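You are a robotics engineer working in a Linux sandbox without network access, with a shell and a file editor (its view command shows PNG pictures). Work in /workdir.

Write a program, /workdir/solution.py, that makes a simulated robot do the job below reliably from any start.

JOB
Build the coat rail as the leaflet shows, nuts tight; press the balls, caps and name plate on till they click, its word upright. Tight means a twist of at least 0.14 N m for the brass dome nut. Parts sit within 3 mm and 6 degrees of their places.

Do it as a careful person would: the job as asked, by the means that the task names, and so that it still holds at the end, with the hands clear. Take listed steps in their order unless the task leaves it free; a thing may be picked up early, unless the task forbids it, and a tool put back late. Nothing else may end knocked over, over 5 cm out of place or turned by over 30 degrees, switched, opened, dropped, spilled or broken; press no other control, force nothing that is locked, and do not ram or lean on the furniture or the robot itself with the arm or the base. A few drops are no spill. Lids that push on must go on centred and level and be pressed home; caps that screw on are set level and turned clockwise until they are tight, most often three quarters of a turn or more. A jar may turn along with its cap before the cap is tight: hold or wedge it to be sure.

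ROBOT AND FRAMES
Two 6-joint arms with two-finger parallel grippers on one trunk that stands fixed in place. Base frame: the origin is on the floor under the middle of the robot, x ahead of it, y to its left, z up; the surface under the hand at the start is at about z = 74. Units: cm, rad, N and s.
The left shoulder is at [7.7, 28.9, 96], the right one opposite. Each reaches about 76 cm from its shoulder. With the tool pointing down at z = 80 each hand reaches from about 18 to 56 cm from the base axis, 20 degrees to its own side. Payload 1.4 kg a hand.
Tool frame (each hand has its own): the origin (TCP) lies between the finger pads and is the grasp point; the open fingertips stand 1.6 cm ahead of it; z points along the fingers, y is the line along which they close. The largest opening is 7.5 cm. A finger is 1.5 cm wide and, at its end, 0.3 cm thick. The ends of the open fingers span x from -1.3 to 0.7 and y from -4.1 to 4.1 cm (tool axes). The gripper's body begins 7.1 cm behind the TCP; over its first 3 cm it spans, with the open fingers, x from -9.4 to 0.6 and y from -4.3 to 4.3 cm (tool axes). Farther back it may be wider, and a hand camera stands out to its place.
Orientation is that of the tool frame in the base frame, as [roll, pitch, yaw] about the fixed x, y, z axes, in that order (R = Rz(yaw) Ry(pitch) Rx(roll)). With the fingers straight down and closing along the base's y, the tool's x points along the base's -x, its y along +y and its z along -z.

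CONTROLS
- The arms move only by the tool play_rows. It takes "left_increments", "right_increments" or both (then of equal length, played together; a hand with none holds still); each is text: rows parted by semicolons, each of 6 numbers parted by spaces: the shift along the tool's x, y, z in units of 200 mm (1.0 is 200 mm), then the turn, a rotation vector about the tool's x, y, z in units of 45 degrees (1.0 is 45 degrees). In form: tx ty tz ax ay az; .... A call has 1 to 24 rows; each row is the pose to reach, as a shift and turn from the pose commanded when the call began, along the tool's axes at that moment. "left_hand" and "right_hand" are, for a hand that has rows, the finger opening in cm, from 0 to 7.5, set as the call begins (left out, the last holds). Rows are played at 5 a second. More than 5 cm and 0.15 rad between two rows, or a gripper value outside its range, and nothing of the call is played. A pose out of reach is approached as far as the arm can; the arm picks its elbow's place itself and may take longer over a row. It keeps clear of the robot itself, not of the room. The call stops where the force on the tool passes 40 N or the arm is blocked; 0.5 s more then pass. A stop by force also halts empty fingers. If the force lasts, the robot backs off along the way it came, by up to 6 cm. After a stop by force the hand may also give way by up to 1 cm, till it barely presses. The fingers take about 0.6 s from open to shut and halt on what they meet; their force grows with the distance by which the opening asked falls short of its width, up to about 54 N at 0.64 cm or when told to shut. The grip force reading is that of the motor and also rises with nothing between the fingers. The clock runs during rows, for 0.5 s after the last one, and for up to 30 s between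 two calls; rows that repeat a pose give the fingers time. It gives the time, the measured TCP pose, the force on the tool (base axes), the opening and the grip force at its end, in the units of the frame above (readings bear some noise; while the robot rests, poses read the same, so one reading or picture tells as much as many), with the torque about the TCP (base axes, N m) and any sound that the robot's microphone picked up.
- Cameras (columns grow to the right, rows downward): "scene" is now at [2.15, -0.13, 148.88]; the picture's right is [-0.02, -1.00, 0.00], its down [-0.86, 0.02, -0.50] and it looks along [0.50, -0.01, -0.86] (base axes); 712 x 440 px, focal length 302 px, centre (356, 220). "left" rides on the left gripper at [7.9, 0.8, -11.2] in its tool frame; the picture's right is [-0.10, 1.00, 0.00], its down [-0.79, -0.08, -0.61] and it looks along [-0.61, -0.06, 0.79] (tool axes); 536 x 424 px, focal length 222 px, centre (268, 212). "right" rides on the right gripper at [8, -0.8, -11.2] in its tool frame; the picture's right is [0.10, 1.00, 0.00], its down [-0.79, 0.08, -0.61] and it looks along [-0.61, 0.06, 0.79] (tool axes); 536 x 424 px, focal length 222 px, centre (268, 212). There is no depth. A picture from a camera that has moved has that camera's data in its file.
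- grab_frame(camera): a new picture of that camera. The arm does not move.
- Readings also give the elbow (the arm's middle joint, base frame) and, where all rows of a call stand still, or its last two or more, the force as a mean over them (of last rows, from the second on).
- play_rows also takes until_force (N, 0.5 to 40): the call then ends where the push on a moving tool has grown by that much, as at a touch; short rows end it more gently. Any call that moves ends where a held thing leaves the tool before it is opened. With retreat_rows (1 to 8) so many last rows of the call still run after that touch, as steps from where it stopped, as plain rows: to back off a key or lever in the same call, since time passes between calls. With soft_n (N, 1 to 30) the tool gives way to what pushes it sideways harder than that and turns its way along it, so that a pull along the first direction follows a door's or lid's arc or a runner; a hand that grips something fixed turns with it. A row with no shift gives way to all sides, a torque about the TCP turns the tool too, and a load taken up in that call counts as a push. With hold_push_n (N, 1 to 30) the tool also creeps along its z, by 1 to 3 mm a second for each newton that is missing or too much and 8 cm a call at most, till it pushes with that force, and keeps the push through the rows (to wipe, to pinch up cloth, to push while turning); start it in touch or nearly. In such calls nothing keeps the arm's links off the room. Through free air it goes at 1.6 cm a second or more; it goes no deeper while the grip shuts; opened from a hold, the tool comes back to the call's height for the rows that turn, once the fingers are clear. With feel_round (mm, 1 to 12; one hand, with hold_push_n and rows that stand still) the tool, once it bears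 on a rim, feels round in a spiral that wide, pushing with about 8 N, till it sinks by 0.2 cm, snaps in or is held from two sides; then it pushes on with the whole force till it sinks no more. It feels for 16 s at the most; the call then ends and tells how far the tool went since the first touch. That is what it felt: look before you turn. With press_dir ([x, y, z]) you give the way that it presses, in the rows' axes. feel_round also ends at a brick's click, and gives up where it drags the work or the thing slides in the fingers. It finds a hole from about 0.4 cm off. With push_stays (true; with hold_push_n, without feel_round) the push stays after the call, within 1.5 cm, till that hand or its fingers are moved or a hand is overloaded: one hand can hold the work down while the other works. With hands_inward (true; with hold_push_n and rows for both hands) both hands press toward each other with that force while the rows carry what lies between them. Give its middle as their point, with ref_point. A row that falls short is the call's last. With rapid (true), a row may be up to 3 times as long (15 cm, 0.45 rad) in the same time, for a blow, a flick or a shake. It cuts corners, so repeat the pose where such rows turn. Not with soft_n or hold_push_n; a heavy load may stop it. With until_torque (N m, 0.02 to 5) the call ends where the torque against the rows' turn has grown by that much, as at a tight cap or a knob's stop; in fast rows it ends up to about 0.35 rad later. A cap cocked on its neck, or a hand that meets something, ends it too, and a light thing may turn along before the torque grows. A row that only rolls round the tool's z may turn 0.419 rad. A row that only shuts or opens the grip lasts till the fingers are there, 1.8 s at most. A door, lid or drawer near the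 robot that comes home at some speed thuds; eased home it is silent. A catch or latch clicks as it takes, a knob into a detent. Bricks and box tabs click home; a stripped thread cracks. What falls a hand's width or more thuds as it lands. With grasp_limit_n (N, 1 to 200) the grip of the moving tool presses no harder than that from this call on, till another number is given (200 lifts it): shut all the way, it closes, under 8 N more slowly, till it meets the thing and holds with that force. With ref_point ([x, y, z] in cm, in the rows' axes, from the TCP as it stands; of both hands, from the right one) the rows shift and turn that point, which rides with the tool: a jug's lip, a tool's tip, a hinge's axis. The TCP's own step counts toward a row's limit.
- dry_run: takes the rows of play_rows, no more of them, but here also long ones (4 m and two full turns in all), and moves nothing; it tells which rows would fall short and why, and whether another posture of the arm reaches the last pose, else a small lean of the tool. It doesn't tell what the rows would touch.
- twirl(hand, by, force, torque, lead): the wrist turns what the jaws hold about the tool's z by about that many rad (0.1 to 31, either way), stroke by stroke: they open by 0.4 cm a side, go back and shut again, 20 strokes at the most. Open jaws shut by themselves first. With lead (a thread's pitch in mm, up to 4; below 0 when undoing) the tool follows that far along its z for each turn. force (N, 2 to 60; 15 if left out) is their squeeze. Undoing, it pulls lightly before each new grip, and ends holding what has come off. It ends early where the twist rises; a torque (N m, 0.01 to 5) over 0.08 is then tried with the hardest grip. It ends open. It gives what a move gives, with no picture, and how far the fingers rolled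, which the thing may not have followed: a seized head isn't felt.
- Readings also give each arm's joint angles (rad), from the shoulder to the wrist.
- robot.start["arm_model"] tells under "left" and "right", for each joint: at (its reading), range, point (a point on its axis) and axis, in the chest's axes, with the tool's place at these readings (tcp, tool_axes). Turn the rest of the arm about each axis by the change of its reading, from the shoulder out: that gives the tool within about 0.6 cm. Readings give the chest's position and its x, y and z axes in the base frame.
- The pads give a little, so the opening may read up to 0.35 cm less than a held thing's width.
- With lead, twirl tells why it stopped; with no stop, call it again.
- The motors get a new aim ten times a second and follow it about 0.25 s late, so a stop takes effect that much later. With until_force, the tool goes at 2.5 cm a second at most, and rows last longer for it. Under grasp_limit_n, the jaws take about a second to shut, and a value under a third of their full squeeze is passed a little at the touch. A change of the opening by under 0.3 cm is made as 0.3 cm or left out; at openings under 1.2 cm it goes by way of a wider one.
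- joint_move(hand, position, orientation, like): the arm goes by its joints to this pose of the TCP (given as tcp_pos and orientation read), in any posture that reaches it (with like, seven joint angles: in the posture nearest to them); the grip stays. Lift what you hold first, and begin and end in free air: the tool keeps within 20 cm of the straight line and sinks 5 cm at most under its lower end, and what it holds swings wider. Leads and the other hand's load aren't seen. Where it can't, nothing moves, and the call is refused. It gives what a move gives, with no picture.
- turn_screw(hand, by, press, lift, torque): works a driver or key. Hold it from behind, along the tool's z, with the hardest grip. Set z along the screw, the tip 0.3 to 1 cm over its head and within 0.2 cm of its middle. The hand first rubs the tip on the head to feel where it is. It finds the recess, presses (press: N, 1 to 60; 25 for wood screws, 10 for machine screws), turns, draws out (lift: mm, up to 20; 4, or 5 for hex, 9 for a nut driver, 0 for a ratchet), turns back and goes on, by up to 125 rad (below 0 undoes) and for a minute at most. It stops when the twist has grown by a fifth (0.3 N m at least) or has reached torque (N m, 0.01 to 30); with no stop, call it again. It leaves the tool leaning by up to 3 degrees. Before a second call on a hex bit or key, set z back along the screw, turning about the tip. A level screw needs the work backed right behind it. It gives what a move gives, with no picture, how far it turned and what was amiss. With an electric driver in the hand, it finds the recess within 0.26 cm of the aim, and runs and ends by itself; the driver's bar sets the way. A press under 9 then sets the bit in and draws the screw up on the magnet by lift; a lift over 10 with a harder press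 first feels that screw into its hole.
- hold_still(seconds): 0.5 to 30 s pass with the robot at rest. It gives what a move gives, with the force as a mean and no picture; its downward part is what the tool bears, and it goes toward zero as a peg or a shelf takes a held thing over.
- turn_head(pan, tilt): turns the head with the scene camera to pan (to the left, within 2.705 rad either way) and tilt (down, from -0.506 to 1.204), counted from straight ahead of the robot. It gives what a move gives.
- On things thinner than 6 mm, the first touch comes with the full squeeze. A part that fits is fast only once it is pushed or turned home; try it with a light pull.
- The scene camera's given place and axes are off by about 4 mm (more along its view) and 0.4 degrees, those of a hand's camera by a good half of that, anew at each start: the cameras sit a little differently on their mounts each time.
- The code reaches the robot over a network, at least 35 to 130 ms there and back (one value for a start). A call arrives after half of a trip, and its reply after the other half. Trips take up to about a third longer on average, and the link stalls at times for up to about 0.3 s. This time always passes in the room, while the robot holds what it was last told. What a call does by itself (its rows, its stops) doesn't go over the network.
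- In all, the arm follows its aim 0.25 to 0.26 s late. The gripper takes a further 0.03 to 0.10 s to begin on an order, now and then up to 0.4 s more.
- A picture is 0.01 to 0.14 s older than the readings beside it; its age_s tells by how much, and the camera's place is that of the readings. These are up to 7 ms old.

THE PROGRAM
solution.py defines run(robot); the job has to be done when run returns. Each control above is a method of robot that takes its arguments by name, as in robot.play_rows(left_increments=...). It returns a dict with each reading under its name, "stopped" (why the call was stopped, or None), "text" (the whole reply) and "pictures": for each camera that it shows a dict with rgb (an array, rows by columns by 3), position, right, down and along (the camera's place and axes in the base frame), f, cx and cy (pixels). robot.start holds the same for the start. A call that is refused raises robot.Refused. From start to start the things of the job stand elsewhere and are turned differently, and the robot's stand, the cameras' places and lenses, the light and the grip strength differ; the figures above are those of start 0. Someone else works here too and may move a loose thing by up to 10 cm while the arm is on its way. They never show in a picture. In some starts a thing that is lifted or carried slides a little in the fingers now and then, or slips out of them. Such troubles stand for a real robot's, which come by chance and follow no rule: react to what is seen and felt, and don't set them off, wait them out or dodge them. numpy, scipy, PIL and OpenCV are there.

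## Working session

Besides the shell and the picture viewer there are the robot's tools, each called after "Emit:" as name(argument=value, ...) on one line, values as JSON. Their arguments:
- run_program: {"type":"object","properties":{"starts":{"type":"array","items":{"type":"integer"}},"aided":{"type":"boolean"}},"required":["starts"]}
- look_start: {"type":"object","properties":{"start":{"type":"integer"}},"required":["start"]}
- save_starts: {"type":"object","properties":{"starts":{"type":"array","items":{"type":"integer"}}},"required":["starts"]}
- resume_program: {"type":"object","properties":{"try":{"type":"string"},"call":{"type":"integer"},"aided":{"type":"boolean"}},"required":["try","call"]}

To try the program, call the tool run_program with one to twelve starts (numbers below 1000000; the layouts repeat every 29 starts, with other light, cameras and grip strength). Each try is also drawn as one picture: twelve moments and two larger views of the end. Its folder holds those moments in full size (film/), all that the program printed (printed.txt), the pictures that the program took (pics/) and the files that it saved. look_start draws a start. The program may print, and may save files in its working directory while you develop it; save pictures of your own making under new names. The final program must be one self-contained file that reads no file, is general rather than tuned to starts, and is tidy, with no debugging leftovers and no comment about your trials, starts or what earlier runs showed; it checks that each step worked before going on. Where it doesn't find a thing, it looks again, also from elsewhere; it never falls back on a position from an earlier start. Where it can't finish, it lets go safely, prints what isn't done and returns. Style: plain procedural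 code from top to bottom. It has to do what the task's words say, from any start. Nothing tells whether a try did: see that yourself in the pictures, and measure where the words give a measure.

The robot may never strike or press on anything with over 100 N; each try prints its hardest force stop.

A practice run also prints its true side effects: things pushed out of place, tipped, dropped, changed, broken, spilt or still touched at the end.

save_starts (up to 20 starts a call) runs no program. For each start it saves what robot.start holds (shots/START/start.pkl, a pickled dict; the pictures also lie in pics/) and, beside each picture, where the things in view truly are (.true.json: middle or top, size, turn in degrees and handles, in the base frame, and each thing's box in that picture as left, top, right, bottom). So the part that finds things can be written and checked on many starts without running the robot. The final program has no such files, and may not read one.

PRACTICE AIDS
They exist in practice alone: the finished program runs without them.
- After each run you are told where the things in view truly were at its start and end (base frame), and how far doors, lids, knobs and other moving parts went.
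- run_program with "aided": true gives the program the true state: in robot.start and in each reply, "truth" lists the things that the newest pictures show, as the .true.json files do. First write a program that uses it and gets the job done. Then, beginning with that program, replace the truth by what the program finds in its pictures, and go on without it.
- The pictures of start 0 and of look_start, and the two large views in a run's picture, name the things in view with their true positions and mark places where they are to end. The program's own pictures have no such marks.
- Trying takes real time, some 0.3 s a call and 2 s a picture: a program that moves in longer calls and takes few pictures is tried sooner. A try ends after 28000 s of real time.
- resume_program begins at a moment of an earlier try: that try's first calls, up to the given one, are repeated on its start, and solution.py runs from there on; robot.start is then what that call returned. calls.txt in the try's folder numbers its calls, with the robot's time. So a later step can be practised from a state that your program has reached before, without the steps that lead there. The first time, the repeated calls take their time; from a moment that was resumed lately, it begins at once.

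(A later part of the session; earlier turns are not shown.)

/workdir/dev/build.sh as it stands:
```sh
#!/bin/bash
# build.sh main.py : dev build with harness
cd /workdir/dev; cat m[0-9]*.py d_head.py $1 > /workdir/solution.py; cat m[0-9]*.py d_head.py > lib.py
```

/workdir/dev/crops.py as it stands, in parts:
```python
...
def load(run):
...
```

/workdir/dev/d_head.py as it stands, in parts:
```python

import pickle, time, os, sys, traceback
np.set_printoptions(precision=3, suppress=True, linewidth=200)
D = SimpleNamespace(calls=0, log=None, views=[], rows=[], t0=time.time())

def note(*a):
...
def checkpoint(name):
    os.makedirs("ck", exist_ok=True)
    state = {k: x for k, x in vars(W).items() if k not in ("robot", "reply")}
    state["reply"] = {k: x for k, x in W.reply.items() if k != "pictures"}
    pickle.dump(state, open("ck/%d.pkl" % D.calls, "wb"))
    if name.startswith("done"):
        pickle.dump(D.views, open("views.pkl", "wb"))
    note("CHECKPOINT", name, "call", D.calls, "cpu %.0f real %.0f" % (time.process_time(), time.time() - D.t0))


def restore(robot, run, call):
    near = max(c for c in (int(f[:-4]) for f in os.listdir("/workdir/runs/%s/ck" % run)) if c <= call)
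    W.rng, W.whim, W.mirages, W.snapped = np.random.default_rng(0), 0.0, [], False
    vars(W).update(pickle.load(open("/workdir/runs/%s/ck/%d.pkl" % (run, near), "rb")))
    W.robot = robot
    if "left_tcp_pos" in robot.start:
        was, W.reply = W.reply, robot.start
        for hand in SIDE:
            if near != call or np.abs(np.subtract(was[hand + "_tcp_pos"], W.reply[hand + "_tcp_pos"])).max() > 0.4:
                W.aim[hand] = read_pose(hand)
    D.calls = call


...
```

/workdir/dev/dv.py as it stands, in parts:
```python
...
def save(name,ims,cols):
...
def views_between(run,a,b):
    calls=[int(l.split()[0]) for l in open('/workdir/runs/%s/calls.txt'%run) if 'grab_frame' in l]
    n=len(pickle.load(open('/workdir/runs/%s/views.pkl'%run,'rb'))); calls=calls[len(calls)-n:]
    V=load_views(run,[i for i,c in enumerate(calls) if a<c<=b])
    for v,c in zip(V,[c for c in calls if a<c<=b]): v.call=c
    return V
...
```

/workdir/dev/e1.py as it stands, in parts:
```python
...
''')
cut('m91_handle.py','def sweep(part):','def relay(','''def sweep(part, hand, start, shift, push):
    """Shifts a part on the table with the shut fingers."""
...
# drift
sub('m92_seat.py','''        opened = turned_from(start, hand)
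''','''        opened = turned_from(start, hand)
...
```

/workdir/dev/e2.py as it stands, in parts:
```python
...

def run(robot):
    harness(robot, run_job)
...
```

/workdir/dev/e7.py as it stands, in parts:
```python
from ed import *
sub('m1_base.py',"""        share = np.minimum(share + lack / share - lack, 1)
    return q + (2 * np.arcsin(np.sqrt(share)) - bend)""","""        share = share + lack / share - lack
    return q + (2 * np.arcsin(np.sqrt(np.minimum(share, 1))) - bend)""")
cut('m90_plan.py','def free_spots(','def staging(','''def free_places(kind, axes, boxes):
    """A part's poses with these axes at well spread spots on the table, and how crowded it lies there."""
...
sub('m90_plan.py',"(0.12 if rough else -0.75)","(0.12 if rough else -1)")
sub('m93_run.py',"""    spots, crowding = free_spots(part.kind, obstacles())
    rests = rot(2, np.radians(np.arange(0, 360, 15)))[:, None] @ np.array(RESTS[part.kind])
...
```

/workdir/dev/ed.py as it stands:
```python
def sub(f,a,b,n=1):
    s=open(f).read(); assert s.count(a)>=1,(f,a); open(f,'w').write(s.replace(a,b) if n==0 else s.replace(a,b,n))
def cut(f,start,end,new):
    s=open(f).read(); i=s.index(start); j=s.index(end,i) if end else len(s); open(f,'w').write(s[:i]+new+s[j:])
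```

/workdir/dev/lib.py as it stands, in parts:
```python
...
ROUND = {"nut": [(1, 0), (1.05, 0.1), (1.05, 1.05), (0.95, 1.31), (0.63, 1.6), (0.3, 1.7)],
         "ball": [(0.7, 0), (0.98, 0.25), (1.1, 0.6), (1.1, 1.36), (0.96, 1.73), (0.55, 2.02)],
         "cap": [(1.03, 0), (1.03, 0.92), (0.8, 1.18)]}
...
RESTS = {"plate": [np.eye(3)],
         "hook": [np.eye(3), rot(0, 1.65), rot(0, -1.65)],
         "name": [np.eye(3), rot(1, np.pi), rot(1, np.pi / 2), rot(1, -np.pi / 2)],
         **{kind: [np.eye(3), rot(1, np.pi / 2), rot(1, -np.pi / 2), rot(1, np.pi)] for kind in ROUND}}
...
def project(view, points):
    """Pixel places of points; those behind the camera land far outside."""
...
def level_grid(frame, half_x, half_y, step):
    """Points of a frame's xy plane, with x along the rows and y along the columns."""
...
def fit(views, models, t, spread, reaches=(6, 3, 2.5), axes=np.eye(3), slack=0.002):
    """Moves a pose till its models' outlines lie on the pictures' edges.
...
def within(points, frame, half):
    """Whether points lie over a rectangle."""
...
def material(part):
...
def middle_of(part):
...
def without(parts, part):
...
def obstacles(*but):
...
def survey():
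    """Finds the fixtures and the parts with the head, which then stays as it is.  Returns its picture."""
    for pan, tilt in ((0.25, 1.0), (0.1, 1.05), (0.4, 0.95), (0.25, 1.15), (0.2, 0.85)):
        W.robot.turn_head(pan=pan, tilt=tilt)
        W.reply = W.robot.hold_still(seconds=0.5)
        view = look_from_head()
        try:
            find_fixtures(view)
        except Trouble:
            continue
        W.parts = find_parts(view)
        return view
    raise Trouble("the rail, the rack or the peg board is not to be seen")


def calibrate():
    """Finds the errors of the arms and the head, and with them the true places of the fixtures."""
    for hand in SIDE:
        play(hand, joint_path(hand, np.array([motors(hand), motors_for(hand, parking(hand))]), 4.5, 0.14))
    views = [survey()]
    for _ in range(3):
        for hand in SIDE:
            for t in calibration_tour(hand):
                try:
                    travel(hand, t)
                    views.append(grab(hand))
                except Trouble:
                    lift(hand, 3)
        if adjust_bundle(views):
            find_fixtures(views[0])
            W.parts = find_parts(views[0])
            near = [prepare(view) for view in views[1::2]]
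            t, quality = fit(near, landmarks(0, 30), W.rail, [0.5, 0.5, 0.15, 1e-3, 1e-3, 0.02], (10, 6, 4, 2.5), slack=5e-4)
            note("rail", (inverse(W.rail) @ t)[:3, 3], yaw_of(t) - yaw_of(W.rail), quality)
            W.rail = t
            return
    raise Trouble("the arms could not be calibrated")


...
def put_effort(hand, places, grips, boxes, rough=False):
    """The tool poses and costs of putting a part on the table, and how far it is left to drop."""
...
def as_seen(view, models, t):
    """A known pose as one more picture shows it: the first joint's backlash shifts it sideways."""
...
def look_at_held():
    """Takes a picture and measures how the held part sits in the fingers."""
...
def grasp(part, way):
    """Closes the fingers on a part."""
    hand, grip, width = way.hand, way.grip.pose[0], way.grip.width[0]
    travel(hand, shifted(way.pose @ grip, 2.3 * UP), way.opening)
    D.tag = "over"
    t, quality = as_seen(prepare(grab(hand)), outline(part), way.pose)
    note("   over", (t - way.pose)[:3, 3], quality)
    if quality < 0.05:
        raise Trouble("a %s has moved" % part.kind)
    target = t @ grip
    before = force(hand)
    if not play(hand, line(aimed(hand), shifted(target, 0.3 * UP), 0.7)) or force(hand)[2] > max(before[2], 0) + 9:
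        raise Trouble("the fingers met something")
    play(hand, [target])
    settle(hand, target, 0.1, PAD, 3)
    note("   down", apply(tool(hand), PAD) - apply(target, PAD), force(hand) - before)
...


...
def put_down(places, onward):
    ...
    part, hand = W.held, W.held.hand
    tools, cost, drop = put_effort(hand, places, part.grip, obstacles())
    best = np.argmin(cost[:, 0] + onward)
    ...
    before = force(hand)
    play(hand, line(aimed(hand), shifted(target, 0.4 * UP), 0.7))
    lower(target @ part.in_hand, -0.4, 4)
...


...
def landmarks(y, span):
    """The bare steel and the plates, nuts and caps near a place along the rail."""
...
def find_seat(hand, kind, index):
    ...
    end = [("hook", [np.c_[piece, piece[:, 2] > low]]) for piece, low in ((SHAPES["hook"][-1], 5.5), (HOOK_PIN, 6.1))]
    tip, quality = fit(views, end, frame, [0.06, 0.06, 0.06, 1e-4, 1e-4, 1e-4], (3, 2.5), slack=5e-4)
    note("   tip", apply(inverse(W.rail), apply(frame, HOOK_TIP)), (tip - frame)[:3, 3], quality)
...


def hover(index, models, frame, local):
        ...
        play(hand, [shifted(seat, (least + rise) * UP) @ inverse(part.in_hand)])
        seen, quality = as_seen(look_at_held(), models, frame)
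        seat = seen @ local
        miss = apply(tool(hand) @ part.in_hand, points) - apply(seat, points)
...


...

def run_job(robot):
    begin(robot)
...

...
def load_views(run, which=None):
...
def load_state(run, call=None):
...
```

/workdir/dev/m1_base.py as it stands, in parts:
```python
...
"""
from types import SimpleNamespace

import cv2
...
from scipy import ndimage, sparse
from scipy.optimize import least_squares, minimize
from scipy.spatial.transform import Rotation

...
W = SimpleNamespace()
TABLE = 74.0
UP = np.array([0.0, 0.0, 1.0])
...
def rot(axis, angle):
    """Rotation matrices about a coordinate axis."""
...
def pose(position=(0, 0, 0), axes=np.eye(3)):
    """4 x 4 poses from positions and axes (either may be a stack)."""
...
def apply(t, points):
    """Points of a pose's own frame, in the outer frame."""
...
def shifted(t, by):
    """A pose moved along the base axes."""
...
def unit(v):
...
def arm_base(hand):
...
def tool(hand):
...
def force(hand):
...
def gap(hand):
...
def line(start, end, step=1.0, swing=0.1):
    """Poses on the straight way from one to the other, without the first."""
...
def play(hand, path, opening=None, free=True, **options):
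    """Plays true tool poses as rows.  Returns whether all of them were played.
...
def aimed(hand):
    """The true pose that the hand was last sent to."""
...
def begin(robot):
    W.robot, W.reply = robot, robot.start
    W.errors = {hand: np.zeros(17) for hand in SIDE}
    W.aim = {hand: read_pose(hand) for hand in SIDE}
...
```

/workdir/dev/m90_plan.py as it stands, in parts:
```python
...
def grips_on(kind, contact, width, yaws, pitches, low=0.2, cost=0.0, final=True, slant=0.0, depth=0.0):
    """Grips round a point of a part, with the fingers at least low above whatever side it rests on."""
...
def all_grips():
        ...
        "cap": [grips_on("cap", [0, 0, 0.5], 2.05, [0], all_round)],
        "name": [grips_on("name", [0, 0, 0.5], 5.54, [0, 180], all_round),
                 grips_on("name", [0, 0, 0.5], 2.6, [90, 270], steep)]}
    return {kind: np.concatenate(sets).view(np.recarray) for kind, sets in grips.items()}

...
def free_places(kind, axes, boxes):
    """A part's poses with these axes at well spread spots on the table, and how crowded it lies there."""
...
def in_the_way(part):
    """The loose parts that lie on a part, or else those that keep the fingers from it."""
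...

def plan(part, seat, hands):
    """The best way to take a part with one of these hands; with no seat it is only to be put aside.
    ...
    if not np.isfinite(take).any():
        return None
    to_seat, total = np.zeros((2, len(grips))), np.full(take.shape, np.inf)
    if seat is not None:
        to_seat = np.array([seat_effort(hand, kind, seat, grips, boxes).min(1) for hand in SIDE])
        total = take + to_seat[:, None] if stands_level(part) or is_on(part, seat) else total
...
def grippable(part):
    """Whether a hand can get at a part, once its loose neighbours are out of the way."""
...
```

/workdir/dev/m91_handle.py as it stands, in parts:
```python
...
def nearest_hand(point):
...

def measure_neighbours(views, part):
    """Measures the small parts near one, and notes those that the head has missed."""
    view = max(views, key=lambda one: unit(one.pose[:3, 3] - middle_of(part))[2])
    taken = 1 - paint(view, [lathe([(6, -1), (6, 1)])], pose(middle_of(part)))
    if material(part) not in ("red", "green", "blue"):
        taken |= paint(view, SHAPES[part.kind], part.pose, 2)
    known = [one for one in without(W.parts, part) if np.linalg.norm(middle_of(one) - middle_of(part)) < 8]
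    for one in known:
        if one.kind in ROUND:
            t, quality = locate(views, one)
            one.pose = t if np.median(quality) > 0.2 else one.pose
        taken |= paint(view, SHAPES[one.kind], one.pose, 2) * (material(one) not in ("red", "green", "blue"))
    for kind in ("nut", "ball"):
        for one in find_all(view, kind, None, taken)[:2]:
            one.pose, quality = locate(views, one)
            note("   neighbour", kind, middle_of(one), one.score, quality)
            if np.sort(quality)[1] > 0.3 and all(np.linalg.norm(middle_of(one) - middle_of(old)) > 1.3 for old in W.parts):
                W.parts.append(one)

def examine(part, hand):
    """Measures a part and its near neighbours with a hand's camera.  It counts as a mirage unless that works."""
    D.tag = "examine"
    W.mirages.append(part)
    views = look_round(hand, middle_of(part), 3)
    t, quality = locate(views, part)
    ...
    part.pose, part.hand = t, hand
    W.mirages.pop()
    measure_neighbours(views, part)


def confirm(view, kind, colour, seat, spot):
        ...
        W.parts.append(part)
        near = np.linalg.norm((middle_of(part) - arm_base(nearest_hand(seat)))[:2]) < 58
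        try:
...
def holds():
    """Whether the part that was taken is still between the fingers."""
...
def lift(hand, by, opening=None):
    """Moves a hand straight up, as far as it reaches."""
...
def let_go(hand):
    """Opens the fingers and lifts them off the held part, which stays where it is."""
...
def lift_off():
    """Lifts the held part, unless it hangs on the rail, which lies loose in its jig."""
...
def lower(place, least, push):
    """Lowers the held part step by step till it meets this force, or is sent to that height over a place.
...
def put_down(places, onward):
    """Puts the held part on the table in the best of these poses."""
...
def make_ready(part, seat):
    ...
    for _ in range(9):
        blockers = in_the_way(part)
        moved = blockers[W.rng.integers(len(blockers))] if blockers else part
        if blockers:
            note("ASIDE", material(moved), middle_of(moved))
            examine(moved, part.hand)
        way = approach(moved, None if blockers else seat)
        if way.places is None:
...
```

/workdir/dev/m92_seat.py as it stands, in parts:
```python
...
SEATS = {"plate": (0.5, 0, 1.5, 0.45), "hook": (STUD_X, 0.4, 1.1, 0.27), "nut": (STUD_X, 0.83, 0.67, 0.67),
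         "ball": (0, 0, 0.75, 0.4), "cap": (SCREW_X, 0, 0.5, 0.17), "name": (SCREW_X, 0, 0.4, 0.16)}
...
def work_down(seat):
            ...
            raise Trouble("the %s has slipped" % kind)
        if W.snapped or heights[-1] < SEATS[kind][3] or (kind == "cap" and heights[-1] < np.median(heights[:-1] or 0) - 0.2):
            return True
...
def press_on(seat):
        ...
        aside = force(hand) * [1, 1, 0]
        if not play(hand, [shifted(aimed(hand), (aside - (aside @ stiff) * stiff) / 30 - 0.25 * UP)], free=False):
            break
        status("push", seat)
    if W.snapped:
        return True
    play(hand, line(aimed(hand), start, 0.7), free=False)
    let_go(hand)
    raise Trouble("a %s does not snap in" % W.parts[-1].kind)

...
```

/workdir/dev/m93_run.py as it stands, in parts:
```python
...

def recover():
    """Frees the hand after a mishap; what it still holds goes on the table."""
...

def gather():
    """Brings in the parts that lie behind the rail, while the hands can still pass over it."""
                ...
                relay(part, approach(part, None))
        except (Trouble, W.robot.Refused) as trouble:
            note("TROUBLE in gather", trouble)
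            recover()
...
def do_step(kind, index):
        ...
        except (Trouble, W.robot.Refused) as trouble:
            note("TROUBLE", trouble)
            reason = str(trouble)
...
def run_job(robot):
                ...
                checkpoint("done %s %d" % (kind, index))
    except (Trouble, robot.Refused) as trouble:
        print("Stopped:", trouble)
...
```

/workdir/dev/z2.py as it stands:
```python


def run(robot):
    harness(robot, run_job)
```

```bash
cd /workdir/dev; export OMP_NUM_THREADS=1 OPENBLAS_NUM_THREADS=1; cat > e8.py <<'E'
from ed import *
sub('m90_plan.py','''        "name": [grips_on("name", [0, 0, 0.5], 5.54, [0, 180], all_round),
''','''        "name": [grips_on("name", [0, 0, 0.5], 5.54, [0, 180], all_round),
                 grips_on("name", [-0.5, 0, 0.5], 5.54, [0], [40, 50], cost=2),
''')
sub('m90_plan.py','''def plan(part, seat, hands):''','''def strays(part, seat):
    """The other loose parts that have come to lie on the rail near a seat."""
    return [one for one in without(W.parts, part) if within(middle_of(one), W.rail, (5, 21))
            and np.linalg.norm((middle_of(one) - seat[:3, 3])[:2]) < 5 and grippable(one)]


def plan(part, seat, hands):''')
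sub('m91_handle.py','''            if np.sort(quality)[1] > 0.3 and all(np.linalg.norm(middle_of(one) - middle_of(old)) > 1.3 for old in W.parts):
''','''            apart = [np.linalg.norm(middle_of(one) - middle_of(old)) for old in W.parts if old.kind in ROUND]
            if np.median(quality) > 0.3 and min(apart, default=9) > 1.3:
''')
sub('m91_handle.py','''    """Measures a part and its near neighbours with a hand's camera.  It counts as a mirage unless that works."""
    D.tag = "examine"
    W.mirages.append(part)
''','''    """Measures a part and its near neighbours with a hand's camera."""
    D.tag = "examine"
''')
sub('m91_handle.py','''    W.mirages.pop()
    measure_neighbours(views, part)
''','''    measure_neighbours(views, part)


def proves_real(part, hand):
    """Examines what was seen from afar, with this hand if that is near enough.  If it is no part, it counts as a mirage."""
    far = np.linalg.norm((middle_of(part) - arm_base(hand))[:2]) > 58
    try:
        examine(part, nearest_hand(middle_of(part)) if far else hand)
        return True
    except Trouble as trouble:
        note("MIRAGE", trouble)
        W.parts = without(W.parts, part)
        W.mirages.append(part)
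        return False
''')
cut('m91_handle.py','''        near = np.linalg.norm((middle_of(part) - arm_base(nearest_hand(seat)))''','''    return None


def find_loose''','''        if proves_real(part, nearest_hand(seat)):
            return part
''')
sub('m91_handle.py','''        blockers = in_the_way(part)
        moved = blockers[W.rng.integers(len(blockers))] if blockers else part
        if blockers:
            note("ASIDE", material(moved), middle_of(moved))
            examine(moved, part.hand)
''','''        blockers = strays(part, seat) or in_the_way(part)
        moved = blockers[W.rng.integers(len(blockers))] if blockers else part
        note("ASIDE" if blockers else "", material(moved), middle_of(moved))
        if blockers and not proves_real(moved, part.hand):
            continue
''')
sub('m92_seat.py','''        if W.snapped or heights[-1] < SEATS[kind][3] or''','''        if not W.snapped and np.linalg.norm((tool(hand) @ W.held.in_hand - seat)[:2, 3]) > 0.8 and heights[-1] < 0.6:
            return False
        if W.snapped or heights[-1] < SEATS[kind][3] or''')
sub('m92_seat.py',"stiff) / 30 - 0.25","stiff) / 20 - 0.25")
sub('m92_seat.py','''    if W.snapped:
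        return True
    play(hand, line(aimed(hand), start, 0.7), free=False)
    let_go(hand)
''','''    pressed = force(hand)[2] > 12
    if not W.snapped:
        play(hand, line(aimed(hand), start, 0.7), free=False)
    if W.snapped or not pressed:
        return W.snapped
    let_go(hand)
''')
sub('m1_base.py','''from types import SimpleNamespace
''','''from contextlib import suppress
from types import SimpleNamespace
''')
sub('m1_base.py','''    W.errors = {hand: np.zeros(17)''','''    # A step can fail by a check, by a refused call, or for want of anything to choose from.
    W.mishaps = (Trouble, robot.Refused, ValueError, IndexError)
    W.errors = {hand: np.zeros(17)''')
cut('m93_run.py','def recover():','def gather():','''def put_aside():
    """Puts the held part on the table, upright if that can be."""
    rests = rot(2, np.radians(np.arange(0, 360, 15)))[:, None] @ np.array(RESTS[W.held.kind])
    places, crowding = free_places(W.held.kind, rests, obstacles())
    lift_off()
    put_down(places.reshape(-1, 4, 4), (crowding - places[..., 2, 2]).ravel())


def release(hand):
    """Sets whatever a hand still holds down right below it, and lifts the hand."""
    if W.held and gap(hand) > 0.3:
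        lower(pose(TABLE * UP), -2, 4)
        if holds():
            return let_go(hand)
        play(hand, [tool(hand)], max(gap(hand) + 0.8, 2), free=False)
    lift(hand, 3)


def recover():
    """Frees the working hand after a mishap."""
    if W.working:
        W.lost = tool(W.working)[:3, 3]
        with suppress(*W.mishaps):
            if holds():
                return put_aside()
        with suppress(*W.mishaps):
            release(W.working)
    W.held = None


''')
s=open('m93_run.py').read()
s=s.replace("(Trouble, W.robot.Refused)","W.mishaps").replace("(Trouble, robot.Refused)","W.mishaps")
s=s.replace('note("TROUBLE", trouble)','note("TROUBLE", trouble, "" if isinstance(trouble, Trouble) else traceback.format_exc())')
s=s.replace('note("TROUBLE in gather", trouble)','note("TROUBLE in gather", trouble, "" if isinstance(trouble, Trouble) else traceback.format_exc())')
open('m93_run.py','w').write(s)
sub('d_head.py','''    state = {k: x for k, x in vars(W).items() if k not in ("robot", "reply")}''','''    state = {k: x for k, x in vars(W).items() if k not in ("robot", "reply", "mishaps")}''')
sub('d_head.py','''    W.robot = robot
    if "left''','''    W.robot, W.mishaps = robot, (Trouble, robot.Refused, ValueError, IndexError)
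    if "left''')
E
python e8.py; ./build.sh z2.py; python t74.py | grep -v cand; time python t14.py 9,10,20,1,8,16
```

```text
hook seat [65.837 -4.499 77.062] [array([ 0.17, -0.22, -0.17]), array([ 0.54,  0.33, -0.18])]
   1 14 1.8 yaw -0 pitch 40 0.32 0.328
   1 16 1.8 yaw -0 pitch 50 0.0 0.681
 to_put finite [232 232] onward 112 take [44  0]
name seat [64.025  9.999 76.664] [array([ 0.17, -0.22, -0.17]), array([ 0.54,  0.33, -0.18])]
   0 42 5.54 yaw -0 pitch 40 53.17 0.547
   0 44 5.54 yaw -0 pitch 50 45.58 0.842
   0 72 5.54 yaw -0 pitch 40 45.99 0.59
   0 73 5.54 yaw -0 pitch 50 38.71 0.875
 to_put finite [38 38] onward 186 take [ 5 21]Traceback (most recent call last):
  File "/workdir/dev/t14.py", line 17, in <module>
    txt+='[aside %s]'%b.kind; b.pose=resting(b.kind,np.eye(3),free_spots(b.kind,obstacles())[0][0])
                                                              ^^^^^^^^^^
NameError: name 'free_spots' is not defined

real	0m3.699s
user	0m3.168s
sys	0m0.154s
```

```bash
cd /workdir/dev; export OMP_NUM_THREADS=1 OPENBLAS_NUM_THREADS=1; sed -i "s/b.pose=resting(b.kind,np.eye(3),free_spots(b.kind,obstacles())\[0\]\[0\])/b.pose=free_places(b.kind,np.eye(3),obstacles())[0][0]/" t14.py; time python t14.py 9,10,20,1,8,16,3,5,12
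```

```text
9 rail 64,10 plate3:R50(3.9) hook3: FAIL(57,-66 T95 Y0) nut0:L30(7.4) nut1:L40(10.2) nut2:RL50(10.3) nut3:[aside cap]R50(36.5) name0:RL50(37.3) 4s
10 rail 59,15 plate2:[aside ball]L30(0.2) plate3:L30(3.8) hook1: FAIL(82,49 T1 Y43) nut0:L20(3.9) nut1:RL20(4.1) nut2:RL30(6.6) nut3:R40(10.3) name0:RL50(37.3) 11s
20 rail 64,15 plate3:L50(5.1) nut0:L30(5.6) nut1:L30(7.5) nut2:RL40(10.3) nut3:R50(10.5) ball1: FAIL(75,-16 T0 Y0) name0: FAIL(76,16 T0 Y-28) 3s
1 rail 54,20 nut0:L20(3.4) nut2:L20(3.4) nut3:L30(5.2) name0: FAIL(66,2 T0 Y14) 4s
8 rail 49,30 name0: FAIL(69,3 T0 Y168) 8s
16 rail 49,25 plate2:[aside nut]L0(0.1) 5s
3 rail 49,25 nut1:L20(3.4) nut3:RL20(3.5) name0:none 3s
5 rail 44,15 name0:none 6s
12 rail 49,30 name0:none 3s
real	0m47.812s
user	0m42.785s
sys	0m0.717s
```

```bash
cd /workdir/dev; export OMP_NUM_THREADS=1 OPENBLAS_NUM_THREADS=1; ls /workdir/runs/037_start10/film; cat > t78.py <<'E'
from dv import *
import glob,os
ims=[]
for s in sys.argv[2].split(','):
    run='%s_start%s'%(sys.argv[1],s); load_state(run,-1)
    meta=pickle.load(open('/workdir/runs/%s/views.pkl'%run,'rb'))
    idx=[i for i,m in enumerate(meta) if m['tag']=='check' and m['camera']!='scene'][-3:]
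    V=load_views(run,idx); c=apply(W.rail,[0,0,1.0])
    v=min(V,key=lambda v:-unit(v.pose[:3,3]-c)[2])
    g=-level_grid(pose(),4,9,0.04)+0; pts=apply(W.rail,g.reshape(-1,3)+[0,0,1.0]).reshape(g.shape)
    px=project(v,pts).astype(np.float32); im=cv2.remap(v.rgb,px[...,0],px[...,1],cv2.INTER_CUBIC)
    cv2.putText(im,s,(5,25),0,.9,(255,0,255),2); ims.append(im)
save('a',ims,4)
E
python t78.py 037 10,49,15,16,17,18,19,22,23,28,8
```

```text
00_0s.png
01_98s.png
02_260s.png
03_471s.png
04_706s.png
05_1041s.png
06_1456s.png
07_1820s.png
08_2239s.png
09_2577s.png
10_2881s.png
11_3285s.png
```

View /workdir/v/a.png

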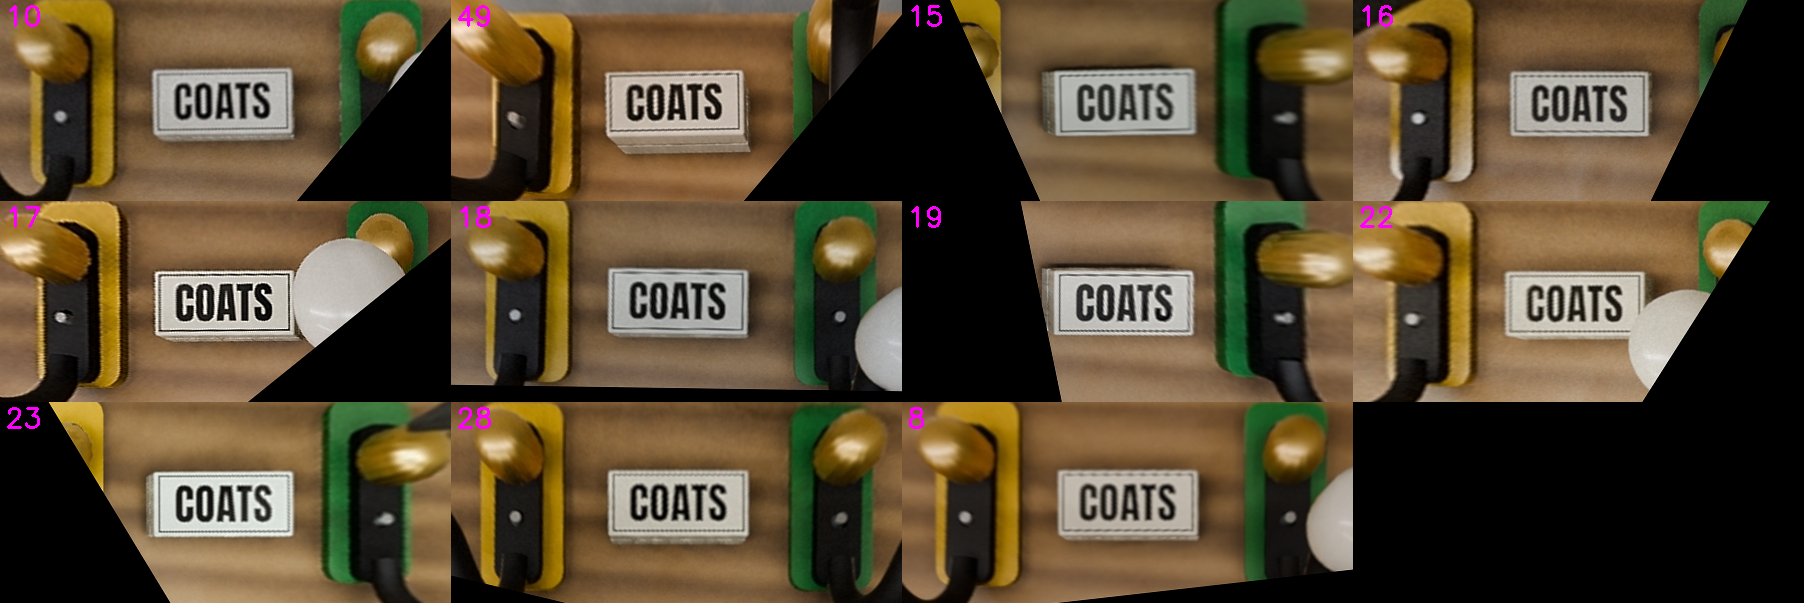

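```bash
cd /workdir/dev; cat m2_vision.py m3_calib.py m4_colour.py m5_fit.py
```

```text
# ---------------------------------------------------------------- pictures

GRIPPER_OUTLINE = np.array([[90, 424], [78, 285], [190, 166], [350, 166], [480, 295], [460, 424]])


def head_pose(view, error):
    return pose(view.given[:3, 3] + error[:3], turn(error[3:]) @ view.given[:3, :3])


def grab(camera):
    """A new picture with its camera's true pose."""
    picture = W.robot.grab_frame(camera=camera)["pictures"][camera]
    view = SimpleNamespace(camera=camera, rgb=picture["rgb"], f=picture["f"], swivel=0.0,
                           centre=np.array([picture["cx"], picture["cy"]]) - 0.5)
    if camera == "scene":
        axes = Rotation.from_matrix(np.c_[picture["right"], picture["down"], picture["along"]])
        view.given = pose(picture["position"], axes.as_matrix())
        view.pose = head_pose(view, W.head_error)
        view.arms = [[arm_base(hand), W.reply[hand + "_elbow"], *apply(tool(hand), [-HAND - WRIST * UP, -HAND / 3])]
                     for hand in SIDE]
    else:
        view.q, view.gap = motors(camera), gap(camera)
        view.tool = true_pose(camera, view.q)
        view.pose = view.tool @ mount(camera)
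    return view


def project(view, points):
    """Pixel places of points; those behind the camera land far outside."""
    local = (np.asarray(points, float) - view.pose[:3, 3]) @ view.pose[:3, :3]
    depth = local[..., 2:]
    return np.where(depth > 1, local[..., :2] / np.maximum(depth, 1) * view.f + view.centre, -999.0)


def rays(view, pixels):
    flat = (np.asarray(pixels, float) - view.centre) / view.f
    return unit(flat @ view.pose[:3, :2].T + view.pose[:3, 2])


def at_height(view, pixels, z):
    """Where the rays of these pixels meet a level plane."""
    ray, origin = rays(view, pixels), view.pose[:3, 3]
    return origin + ray * ((z - origin[2]) / np.minimum(ray[..., 2], -1e-3))[..., None]


def sample(image, pixels, method=cv2.INTER_LINEAR):
    """The image's values at these pixel places, 0 outside it."""
    pixels = np.asarray(pixels, np.float32)
    if not pixels.size:
        return np.zeros(pixels.shape[:-1] + image.shape[2:], image.dtype)
    values = cv2.remap(image, pixels.reshape(-1, pixels.shape[-2], 2), None, method)
    return values.reshape(pixels.shape[:-1] + image.shape[2:])


def level_grid(frame, half_x, half_y, step):
    """Points of a frame's xy plane, with x along the rows and y along the columns."""
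    x, y = np.meshgrid(np.arange(-half_x, half_x + step / 2, step),
                       np.arange(-half_y, half_y + step / 2, step), indexing="ij")
    return frame[:3, 3] + x[..., None] * frame[:3, 0] + y[..., None] * frame[:3, 1]


def unhidden(view):
    """Mask of the pixels that the hand's own gripper cannot cover."""
    mask = np.ones(view.rgb.shape[:2], np.uint8)
    if view.camera != "scene":
        cv2.fillPoly(mask, [GRIPPER_OUTLINE], 0)
    return mask


# ------------------------------------------------------------- calibration

# How large an arm's errors may be.
ARM_SPREAD = [0.006] * 3 + [0.06] * 3 + [0.22] * 3 + [0.003] * 3 + [0.13] * 3 + [0.004, 0.005]
SHARED = 2 * len(ARM_SPREAD)


def table_features(view, sift):
    """Features of a picture, found where it is redrawn as if seen from above."""
    origin = view.pose[:3, 3]
    if view.camera == "scene":
        grid = level_grid(pose([W.rail[0, 3] - 4, W.rail[1, 3] - 10, TABLE + 1]), 22, 44, 0.1)
    else:
        ahead = unit(view.pose[:3, 2] * [1, 1, 0])
        grid = level_grid(pose(np.r_[origin[:2] + 8 * ahead[:2], TABLE + 1]), 26, 26, 0.1)
    pixels = project(view, grid)
    flat = sample(cv2.cvtColor(view.rgb, cv2.COLOR_RGB2GRAY), pixels, cv2.INTER_CUBIC)
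    steep = np.linalg.norm((grid - origin)[..., :2], axis=-1) < 1.9 * (origin[2] - TABLE)
    mask = cv2.erode(sample(unhidden(view), pixels, cv2.INTER_NEAREST) * steep, np.ones((9, 9), np.uint8))
    found = {k.pt: k for k in sift.detect(flat, mask) if 2.2 < k.size < 20}
    found = sorted(found.values(), key=lambda k: -k.response)[:600]
    if len(found) < 10:
        return None
    for k in found:
        k.angle = 0
    found, marks = sift.compute(flat, found)
    places = grid[0, 0] + np.array([(k.pt[1], k.pt[0], 0) for k in found]) * 0.1
    return SimpleNamespace(places=places, flat=(project(view, places) - view.centre) / view.f,
                           marks=np.sqrt(marks / (marks.sum(1, keepdims=True) + 1)))


def feature_tracks(features):
    """Groups of (picture, feature) that show one and the same spot."""
    parent = {}

    def root(key):
        while parent.setdefault(key, key) != key:
            key = parent[key]
        return key

    for i, a in enumerate(features):
        for j, b in enumerate(features[:i]):
            if a is None or b is None:
                continue
            likeness = a.marks @ b.marks.T
            for axis in (0, 1):
                likeness *= np.abs(a.places[:, None, axis] - b.places[:, axis]) < 5
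            mine, theirs = np.arange(len(likeness)), likeness.argmax(1)
            best = likeness[mine, theirs]
            good = (likeness.argmax(0)[theirs] == mine) & (best > 0.9)
            likeness[mine, theirs] = 0
            good &= 1 - best < 0.6 * (1 - likeness.max(1))
            if good.sum() < 12:
                continue
            mine, theirs = mine[good], theirs[good]
            _, fits = cv2.findEssentialMat(a.flat[mine], b.flat[theirs], np.eye(3), cv2.USAC_FAST, 0.99, 0.004, 200)
            if fits is not None and fits.sum() >= 10:
                for m, t in zip(mine[fits[:, 0] > 0], theirs[fits[:, 0] > 0]):
                    parent[root((i, m))] = root((j, t))
    groups = {}
    for key in list(parent):
        groups.setdefault(root(key), []).append(key)
    return [g for g in groups.values() if 3 <= len(g) == len({i for i, _ in g})]


def camera_poses(views, x):
    """The cameras' poses for the unknowns x: both arms' errors, then six for each picture."""
    own = x[SHARED:].reshape(-1, 6)
    poses = np.zeros((len(views), 4, 4))
    for hand, errors in zip(SIDE, x[:SHARED].reshape(2, -1)):
        mine = [i for i, v in enumerate(views) if v.camera == hand]
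        q = np.array([views[i].q for i in mine]) + own[mine]
        poses[mine] = true_pose(hand, q, errors) @ mount(hand, errors)
    poses[0] = head_pose(views[0], own[0])
    return poses


def pose_slopes(views, x):
    """How every camera shifts and turns with each unknown."""
    poses, n = camera_poses(views, x), len(views)
    slopes = np.zeros((n, 6, len(x)))
    for j in range(SHARED + 6):
        which = np.full(n, j) if j < SHARED else np.arange(j, len(x), 6)
        nudged = x.copy()
        nudged[which] += 1e-5
        moved = camera_poses(views, nudged)
        spin = turn_of(moved[:, :3, :3] @ np.swapaxes(poses[:, :3, :3], 1, 2))
        slopes[np.arange(n), :, which] = np.c_[moved[:, :3, 3] - poses[:, :3, 3], spin] / 1e-5
    return poses, slopes.reshape(6 * n, -1)


def adjust_bundle(views):
    """Finds the errors of the arms and the head from pictures of the table.

    The first picture is the head's.  Returns whether both hands' pictures agree well."""
    sift = cv2.SIFT_create(contrastThreshold=0.008, edgeThreshold=8)
    features = [table_features(view, sift) for view in views]
    tracks = feature_tracks(features)
    if len(tracks) < 60:
        return False
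    shot = np.array([i for track in tracks for i, _ in track])
    spot = np.array([k for k, track in enumerate(tracks) for _ in track])
    seen = np.array([features[i].flat[m] for track in tracks for i, m in track])
    points = np.array([np.mean([features[i].places[m] for i, m in track], 0) for track in tracks])
    focal = np.array([v.f for v in views])[shot, None]
    n = 6 * len(views)
    play_in_gears = np.array([0.002, 0.0005, 0.0005, 0.0008, 0.0008, 0.0008])
    x = np.r_[W.errors["left"], W.errors["right"], W.head_error, np.zeros(n - 6)]
    rows = np.repeat(np.arange(2 * len(shot)), 9)
    columns = np.repeat(np.c_[shot[:, None] * 6 + np.arange(6), n + spot[:, None] * 3 + np.arange(3)], 2, 0)
    for step in range(24):
        poses, slopes = pose_slopes(views, x)
        reach = points[spot] - poses[shot, :3, 3]
        local = np.einsum("nji,nj->ni", poses[shot, :3, :3], reach)
        flat = local[:, :2] / local[:, 2:]
        miss = (flat - seen) * focal
        size = np.linalg.norm(miss, axis=1)
        weight = (1 + (size / max(0.4, 20 * 0.6 ** step)) ** 2) ** -0.5 / 0.3
        by_point = np.concatenate([np.broadcast_to(np.eye(2), (len(shot), 2, 2)), -flat[..., None]], 2)
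        by_point = (by_point * (focal / local[:, 2:])[..., None]) @ np.swapaxes(poses[shot, :3, :3], 1, 2)
        blocks = np.concatenate([-by_point, np.cross(by_point, reach[:, None]), by_point], 2)
        jacobian = sparse.csr_matrix(((blocks * weight[:, None, None]).ravel(), (rows, columns.ravel())))
        # Spots on bare surfaces are held to their known heights, the others only loosely.
        if step % 8 == 0:
            views[0].pose = poses[0]
            heights = bare_height(views[0], points)
        bare = np.isfinite(heights)
        off = (points[:, 2:] - np.where(bare, heights, TABLE + 1)[:, None]) * UP
        hold = np.full(points.shape, 1e-2)
        hold[:, 2] = np.where(bare, 1 / (0.08 ** 2 + 2 * off[:, 2] ** 2), 0.05)
        normal = (jacobian.T @ jacobian + sparse.diags(np.r_[np.zeros(n), hold.ravel()])).tocsr()
        pull = jacobian.T @ (miss * weight[:, None]).ravel() + np.r_[np.zeros(n), (hold * off).ravel()]
        cross, inner = normal[:n, n:], normal[n:, n:].tobsr((3, 3))
        inner.data = np.linalg.inv(inner.data)
        reduced = (normal[:n, :n] - cross @ inner @ cross.T).toarray()
        # A picture that disagrees with its readings is tied to them less.
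        odd = np.linalg.norm(x[SHARED + 6:].reshape(-1, 6) / play_in_gears, axis=1) * (step > 7)
        own_spread = np.outer(np.maximum(odd / 2.5, 1), play_in_gears)
        stiffness = np.r_[ARM_SPREAD * 2, [0.4] * 3, [0.007] * 3, own_spread.ravel()] ** -2.0
        change = -np.linalg.solve(slopes.T @ reduced @ slopes + np.diag(stiffness),
                                  slopes.T @ (pull[:n] - cross @ (inner @ pull[n:])) + stiffness * x)
        x = x + change
        points = points - (inner @ (pull[n:] + cross.T @ (slopes @ change))).reshape(-1, 3)
    W.errors = dict(zip(SIDE, x[:SHARED].reshape(2, -1)))
    W.head_error = x[SHARED:SHARED + 6]
    for view, t in zip(views, camera_poses(views, x)):
        view.pose = t
    counts = np.bincount(shot[size < 1], minlength=len(views))
    note("bundle", len(tracks), [(int((heights == h).sum()), np.median(off[heights == h, 2]).round(2)) for h in np.unique(heights[bare])], counts, np.median(size), W.errors, W.head_error); D.x = x
    return all(sum(c >= 15 for v, c in zip(views, counts) if v.camera == hand) >= 9 for hand in SIDE)


# ----------------------------------------------------------------- colours

# The back plates as the leaflet sets them on the rail, from the left.
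PLATES = ("red", "yellow", "green", "blue")


def ramp(x, low, high):
    return np.clip((x - low) / (high - low), 0, 1)


def table_colour(view):
    """The picture's colour of the grey table top."""
    centre = [48, 10, TABLE] if view.camera == "scene" else view.pose[:3, 3] * [1, 1, 0] + [5, 0, TABLE]
    pixels = project(view, level_grid(pose(centre), 20, 45, 0.7))
    seen = sample(unhidden(view), pixels, cv2.INTER_NEAREST) > 0
    rgb = sample(view.rgb, pixels)[seen].astype(float)
    top = rgb.max(1)
    return np.median(rgb[(top - rgb.min(1) < 0.22 * top) & (top > 65) & (top < 175)], 0)


def balanced(view):
    """The picture with white as neutral and the table's brightness as 1."""
    return (view.rgb / (table_colour(view) * [1.075, 1.03, 1])).astype(np.float32)


def likeness(kind, rgb):
    """How well balanced colours suit a material, from 0 to 1."""
    hue, strength, value = np.moveaxis(cv2.cvtColor(rgb.reshape(1, -1, 3), cv2.COLOR_RGB2HSV).reshape(rgb.shape), -1, 0)
    if kind == "table":
        return ramp(strength, 0.2, 0.14) * ramp(np.abs(value - 1), 0.35, 0.25) * ramp(rgb[..., 2] - rgb[..., 0], 0, 0.03)
    if kind in ("ball", "name"):
        return ramp(strength, 0.2, 0.1) * ramp(value, 1.15, 1.4)
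    if kind == "china":
        warm = ramp(rgb[..., 0] - rgb[..., 2], -0.01, 0.04) * ramp(value, 0.55, 0.8)
        return ramp(strength, 0.3, 0.2) * np.maximum(warm, ramp(value, 1.15, 1.4))
    if kind == "steel":
        return ramp(strength, 0.3, 0.18) * ramp(value, 0.3, 0.5)
    if kind == "hook":
        return ramp(value, 0.7, 0.35) * ramp(strength * value, 0.2, 0.12)
    middle, width, least = {"wood": (31, 6, 0.12), "nut": (44, 10, 0.2), "cap": (18, 9, 0.3), "red": (0, 12, 0.25),
                            "yellow": (44, 8, 0.25), "green": (126, 40, 0.2), "blue": (217, 25, 0.3)}[kind]
    return ramp(np.abs((hue - middle + 180) % 360 - 180), width + 1.5, width - 1.5) * ramp(strength, least, least + 0.1)


# -------------------------------------------------------- fitting outlines

def contour(view, shape, t, spacing=2.0):
    """Spots on a shape's outline: its own points there, their pixels and the outward normals.

    Corners with a fourth number 0 mark an edge that does not show."""
    points, normals, edges = [shape[0][:0]], [np.zeros((0, 2))], []
    for piece in shape:
        pixels = project(view, apply(t, piece[:, :3]))
        if pixels.min() < -300 or pixels.max() > 1000:
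            continue
        order = cv2.convexHull(pixels.astype(np.float32), returnPoints=False)[:, 0]
        order = np.r_[order, order[0]]
        sides = np.diff(pixels[order], axis=0)
        ends = np.r_[0, np.cumsum(np.hypot(*sides.T) + 1e-9)]
        at = np.arange(0.5, ends[-1] / spacing) * spacing
        k = np.searchsorted(ends, at) - 1
        share = ((at - ends[k]) / (ends[k + 1] - ends[k]))[:, None]
        outward = unit(sides @ [[0, -1], [1, 0]])
        points.append(piece[order[k]] * (1 - share) + piece[order[k + 1]] * share)
        normals.append(outward[k])
        edges.append((outward, (outward * pixels[order[:-1]]).sum(1)))
    points, normals = np.concatenate(points), np.concatenate(normals)
    pixels = project(view, apply(t, points[:, :3]))
    keep = sample(view.free, pixels, cv2.INTER_NEAREST) > 0
    if points.shape[1] == 4:
        points, keep = points[:, :3], keep & (points[:, 3] > 0.15)
    for outward, limit in edges if len(edges) > 1 else []:
        keep &= ((pixels + 0.7 * normals) @ outward.T - limit).max(1) > 0
    return points[keep], pixels[keep], normals[keep]


def paint(view, shape, t, margin=0):
    """Mask of the pixels that a shape covers."""
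    mask = np.zeros(view.rgb.shape[:2], np.uint8)
    for piece in shape:
        pixels = project(view, apply(t, piece))
        if pixels.min() > -900:
            cv2.fillConvexPoly(mask, cv2.convexHull(np.round(pixels).astype(np.int32)), 1)
    return cv2.dilate(mask, np.ones((2 * margin + 1,) * 2, np.uint8))


def prepare(view):
    """Adds the balanced colours, and the mask of what the robot leaves free."""
    view.colours = balanced(view)
    view.free = np.pad(np.ones(np.subtract(view.rgb.shape[:2], 6), np.uint8), 3)
    if view.camera != "scene":
        view.free &= 1 - paint(view, finger_shape(view.gap), view.tool, 3)
    else:
        cube = slab(4.5, 4.5, -4.5, 4.5, 4)
        links = [np.r_[cube + a, cube + b] for joints in view.arms for a, b in zip(joints, joints[1:])]
        view.free &= 1 - paint(view, links, np.eye(4))
    return view


def edge_scores(view, material, pixels, normals, reach):
    """How much each offset along the normals looks like the material's border, from 0 to 1."""
    n = int(2 * reach)
    colours = sample(view.colours, pixels[:, None] + np.arange(-n - 6, n + 7)[:, None] / 2 * normals[:, None])
    tones = colours @ np.array([[0.3, 1.2, -1.5], [0.4, 0, 3], [0.3, -1.2, -1.5]], np.float32)
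    step = np.linalg.norm(tones[:, 8:-4] - tones[:, 4:-8], axis=-1)
    step = (step / (0.1 + cv2.dilate(step, np.ones((1, 9))))) ** 2
    like = cv2.blur(likeness(material, colours), (3, 1))
    inside, outside = like[:, 2:-10], like[:, 10:-2]
    return np.arange(-n, n + 1) / 2, step * np.clip(0.25 + 0.75 * inside - 0.5 * outside, 0, 1).astype(np.float32)


def fit(views, models, t, spread, reaches=(6, 3, 2.5), axes=np.eye(3), slack=0.002):
    """Moves a pose till its models' outlines lie on the pictures' edges.

    models lists (material, shape); spread is how far the pose may be off along
    and about the axes.  The first joint's backlash lets each picture be off by
    the angle slack; the angle found is noted as its swivel.  Returns the pose and
    how well it fits in each picture."""
    middle = apply(t, np.concatenate([piece[:, :3] for _, shape in models for piece in shape]).mean(0))
    stiffness = np.r_[spread, np.full(len(views), slack + 1e-6)] ** -2.0
    x = np.zeros(len(stiffness))

    def moved(swivel=0.0, pivot=np.zeros(3)):
        own = pose(middle + axes @ x[:3], turn(axes @ x[3:6])) @ shifted(t, -middle)
        return pose(pivot, rot(2, -swivel)) @ shifted(own, -pivot)

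    for reach in reaches:
        slopes, scores, owners = [], [], []
        for i, view in enumerate(views):
            pivot = arm_base(view.camera) if view.camera in SIDE else np.zeros(3)
            now = moved(x[6 + i], pivot)
            for material, shape in models:
                points, pixels, normals = contour(view, shape, now)
                if len(points):
                    points = apply(now, points)
                    depth = (points - view.pose[:3, 3]) @ view.pose[:3, 2]
                    slope = np.c_[normals * view.f, -((pixels - view.centre) * normals).sum(1)]
                    slope = slope @ view.pose[:3, :3].T / depth[:, None]
                    swivel = np.outer(np.cross(slope, points - pivot)[:, 2], np.eye(len(views))[i])
                    slopes.append(np.c_[slope @ axes, np.cross(points - middle, slope) @ axes, swivel])
                    offsets, score = edge_scores(view, material, pixels, normals, reach)
                    scores.append(score)
                    owners += [i] * len(score)
        if not slopes:
            return t, np.zeros(len(views))
        slopes, scores, change = np.concatenate(slopes), np.concatenate(scores), 0 * x
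        for blur in np.geomspace(reach / 2, max(reach / 6, 0.7), 10):
            weights = scores * np.exp(-0.5 * ((offsets - (slopes @ change)[:, None]) / blur) ** 2) / blur
            change = np.linalg.solve(slopes.T * weights.sum(1) @ slopes + np.diag(stiffness),
                                     slopes.T @ (weights @ offsets) - stiffness * x)
        x = x + change
    for view, swivel in zip(views, x[6:]):
        view.swivel = swivel
    found = sample(scores, np.c_[2 * (slopes @ change - offsets[0]), np.arange(len(scores))])
    return moved(), np.bincount(owners, found, len(views)) / (np.bincount(owners, minlength=len(views)) + 5)
```

```bash
cd /workdir/dev; cat > strip.py <<'E'
import glob,re,ast,sys
src=''.join(open(f).read() for f in sorted(glob.glob('/workdir/dev/m[0-9]*.py')))
src=re.sub(r'def status\(what, seat\):\n(?:    .*\n)+\n\n','',src)
src=re.sub(r'(?m)^ *(note\(|status\(|checkpoint\(|truth\(|D\.).*\n','',src)
src=src.replace('def run_job(robot)','def run(robot)')
for a,b in [("    before = force(hand)\n    play(hand, line(aimed(hand), shifted(target, 0.4","    play(hand, line(aimed(hand), shifted(target, 0.4"),
            ("except Trouble as trouble:\n        W.parts = without","except Trouble:\n        W.parts = without"),
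            ("except W.mishaps as trouble:\n            recover()","except W.mishaps:\n            recover()"),
            ("seen, quality = as_seen(look_at_held(), models, frame)\n        seat = seen @ local","seat = as_seen(look_at_held(), models, frame)[0] @ local"),
            ("tip, quality = fit(views, end, frame, [0.06, 0.06, 0.06, 1e-4, 1e-4, 1e-4], (3, 2.5), slack=5e-4)","tip = fit(views, end, frame, [0.06, 0.06, 0.06, 1e-4, 1e-4, 1e-4], (3, 2.5), slack=5e-4)[0]"),
            ("t, quality = fit(near, landmarks(0, 30), W.rail, [0.5, 0.5, 0.15, 1e-3, 1e-3, 0.02], (10, 6, 4, 2.5), slack=5e-4)\n            W.rail = t\n","W.rail = fit(near, landmarks(0, 30), W.rail, [0.5, 0.5, 0.15, 1e-3, 1e-3, 0.02], (10, 6, 4, 2.5), slack=5e-4)[0]\n"),
            ("tools, cost, drop = put_effort(hand, places, part.grip, obstacles())","tools, cost, _ = put_effort(hand, places, part.grip, obstacles())"),
            ]:
    assert a in src,a
    src=src.replace(a,b)
open('/workdir/dev/final.py','w').write(src)
tree=ast.parse(src)
names=[n.id for n in ast.walk(tree) if isinstance(n,ast.Name) and isinstance(n.ctx,ast.Load)]
for f in ast.walk(tree):
    if isinstance(f,ast.FunctionDef):
        st={n.id for n in ast.walk(f) if isinstance(n,ast.Name) and isinstance(n.ctx,ast.Store)}|{a.arg for a in f.args.args}|{h.name for h in ast.walk(f) if isinstance(h,ast.ExceptHandler) and h.name}
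        ld={n.id for n in ast.walk(f) if isinstance(n,ast.Name) and isinstance(n.ctx,ast.Load)}
        if st-ld-{'_'}: print('unused in',f.name,st-ld-{'_'})
        if f.name not in names and f.name!='run': print('unused function',f.name)
top=set()
for n in tree.body:
    if isinstance(n,ast.Assign): top|={m.id for t in n.targets for m in ast.walk(t) if isinstance(m,ast.Name)}
    if isinstance(n,(ast.Import,ast.ImportFrom)): top|={a.asname or a.name for a in n.names}
print('unused globals',[t for t in top if t not in names])
import builtins
defined={n.id for n in ast.walk(tree) if isinstance(n,ast.Name) and isinstance(n.ctx,ast.Store)}|{f.name for f in ast.walk(tree) if isinstance(f,(ast.FunctionDef,ast.ClassDef))}|top|{a.arg for a in ast.walk(tree) if isinstance(a,ast.arg)}|{h.name for h in ast.walk(tree) if isinstance(h,ast.ExceptHandler)}|set(dir(builtins))
print('undefined',set(names)-defined,'lines',src.count('\n'),'longest',max(map(len,src.split('\n'))))
E
python strip.py; awk 'length>125' final.py | wc -l; grep -n "^def \|^# ---" final.py | wc -l
```

```text
unused globals ['least_squares', 'minimize']
undefined set() lines 2329 longest 140
13
200
```

```bash
cd /workdir/dev; python - <<'E'
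from ed import *
sub('m1_base.py','from scipy.optimize import least_squares, minimize\n','')
sub('d_head.py','import pickle, time, os, sys, traceback\n','import pickle, time, os, sys, traceback\nfrom scipy.optimize import least_squares, minimize\n')
E
python strip.py; ./build.sh z2.py
du -sh /workdir/runs; df -h /workdir | tail -1
```

```text
unused globals []
undefined set() lines 2328 longest 140
8.3G	/workdir/runs
/dev/vda        252G   11G   72G  13% /
```

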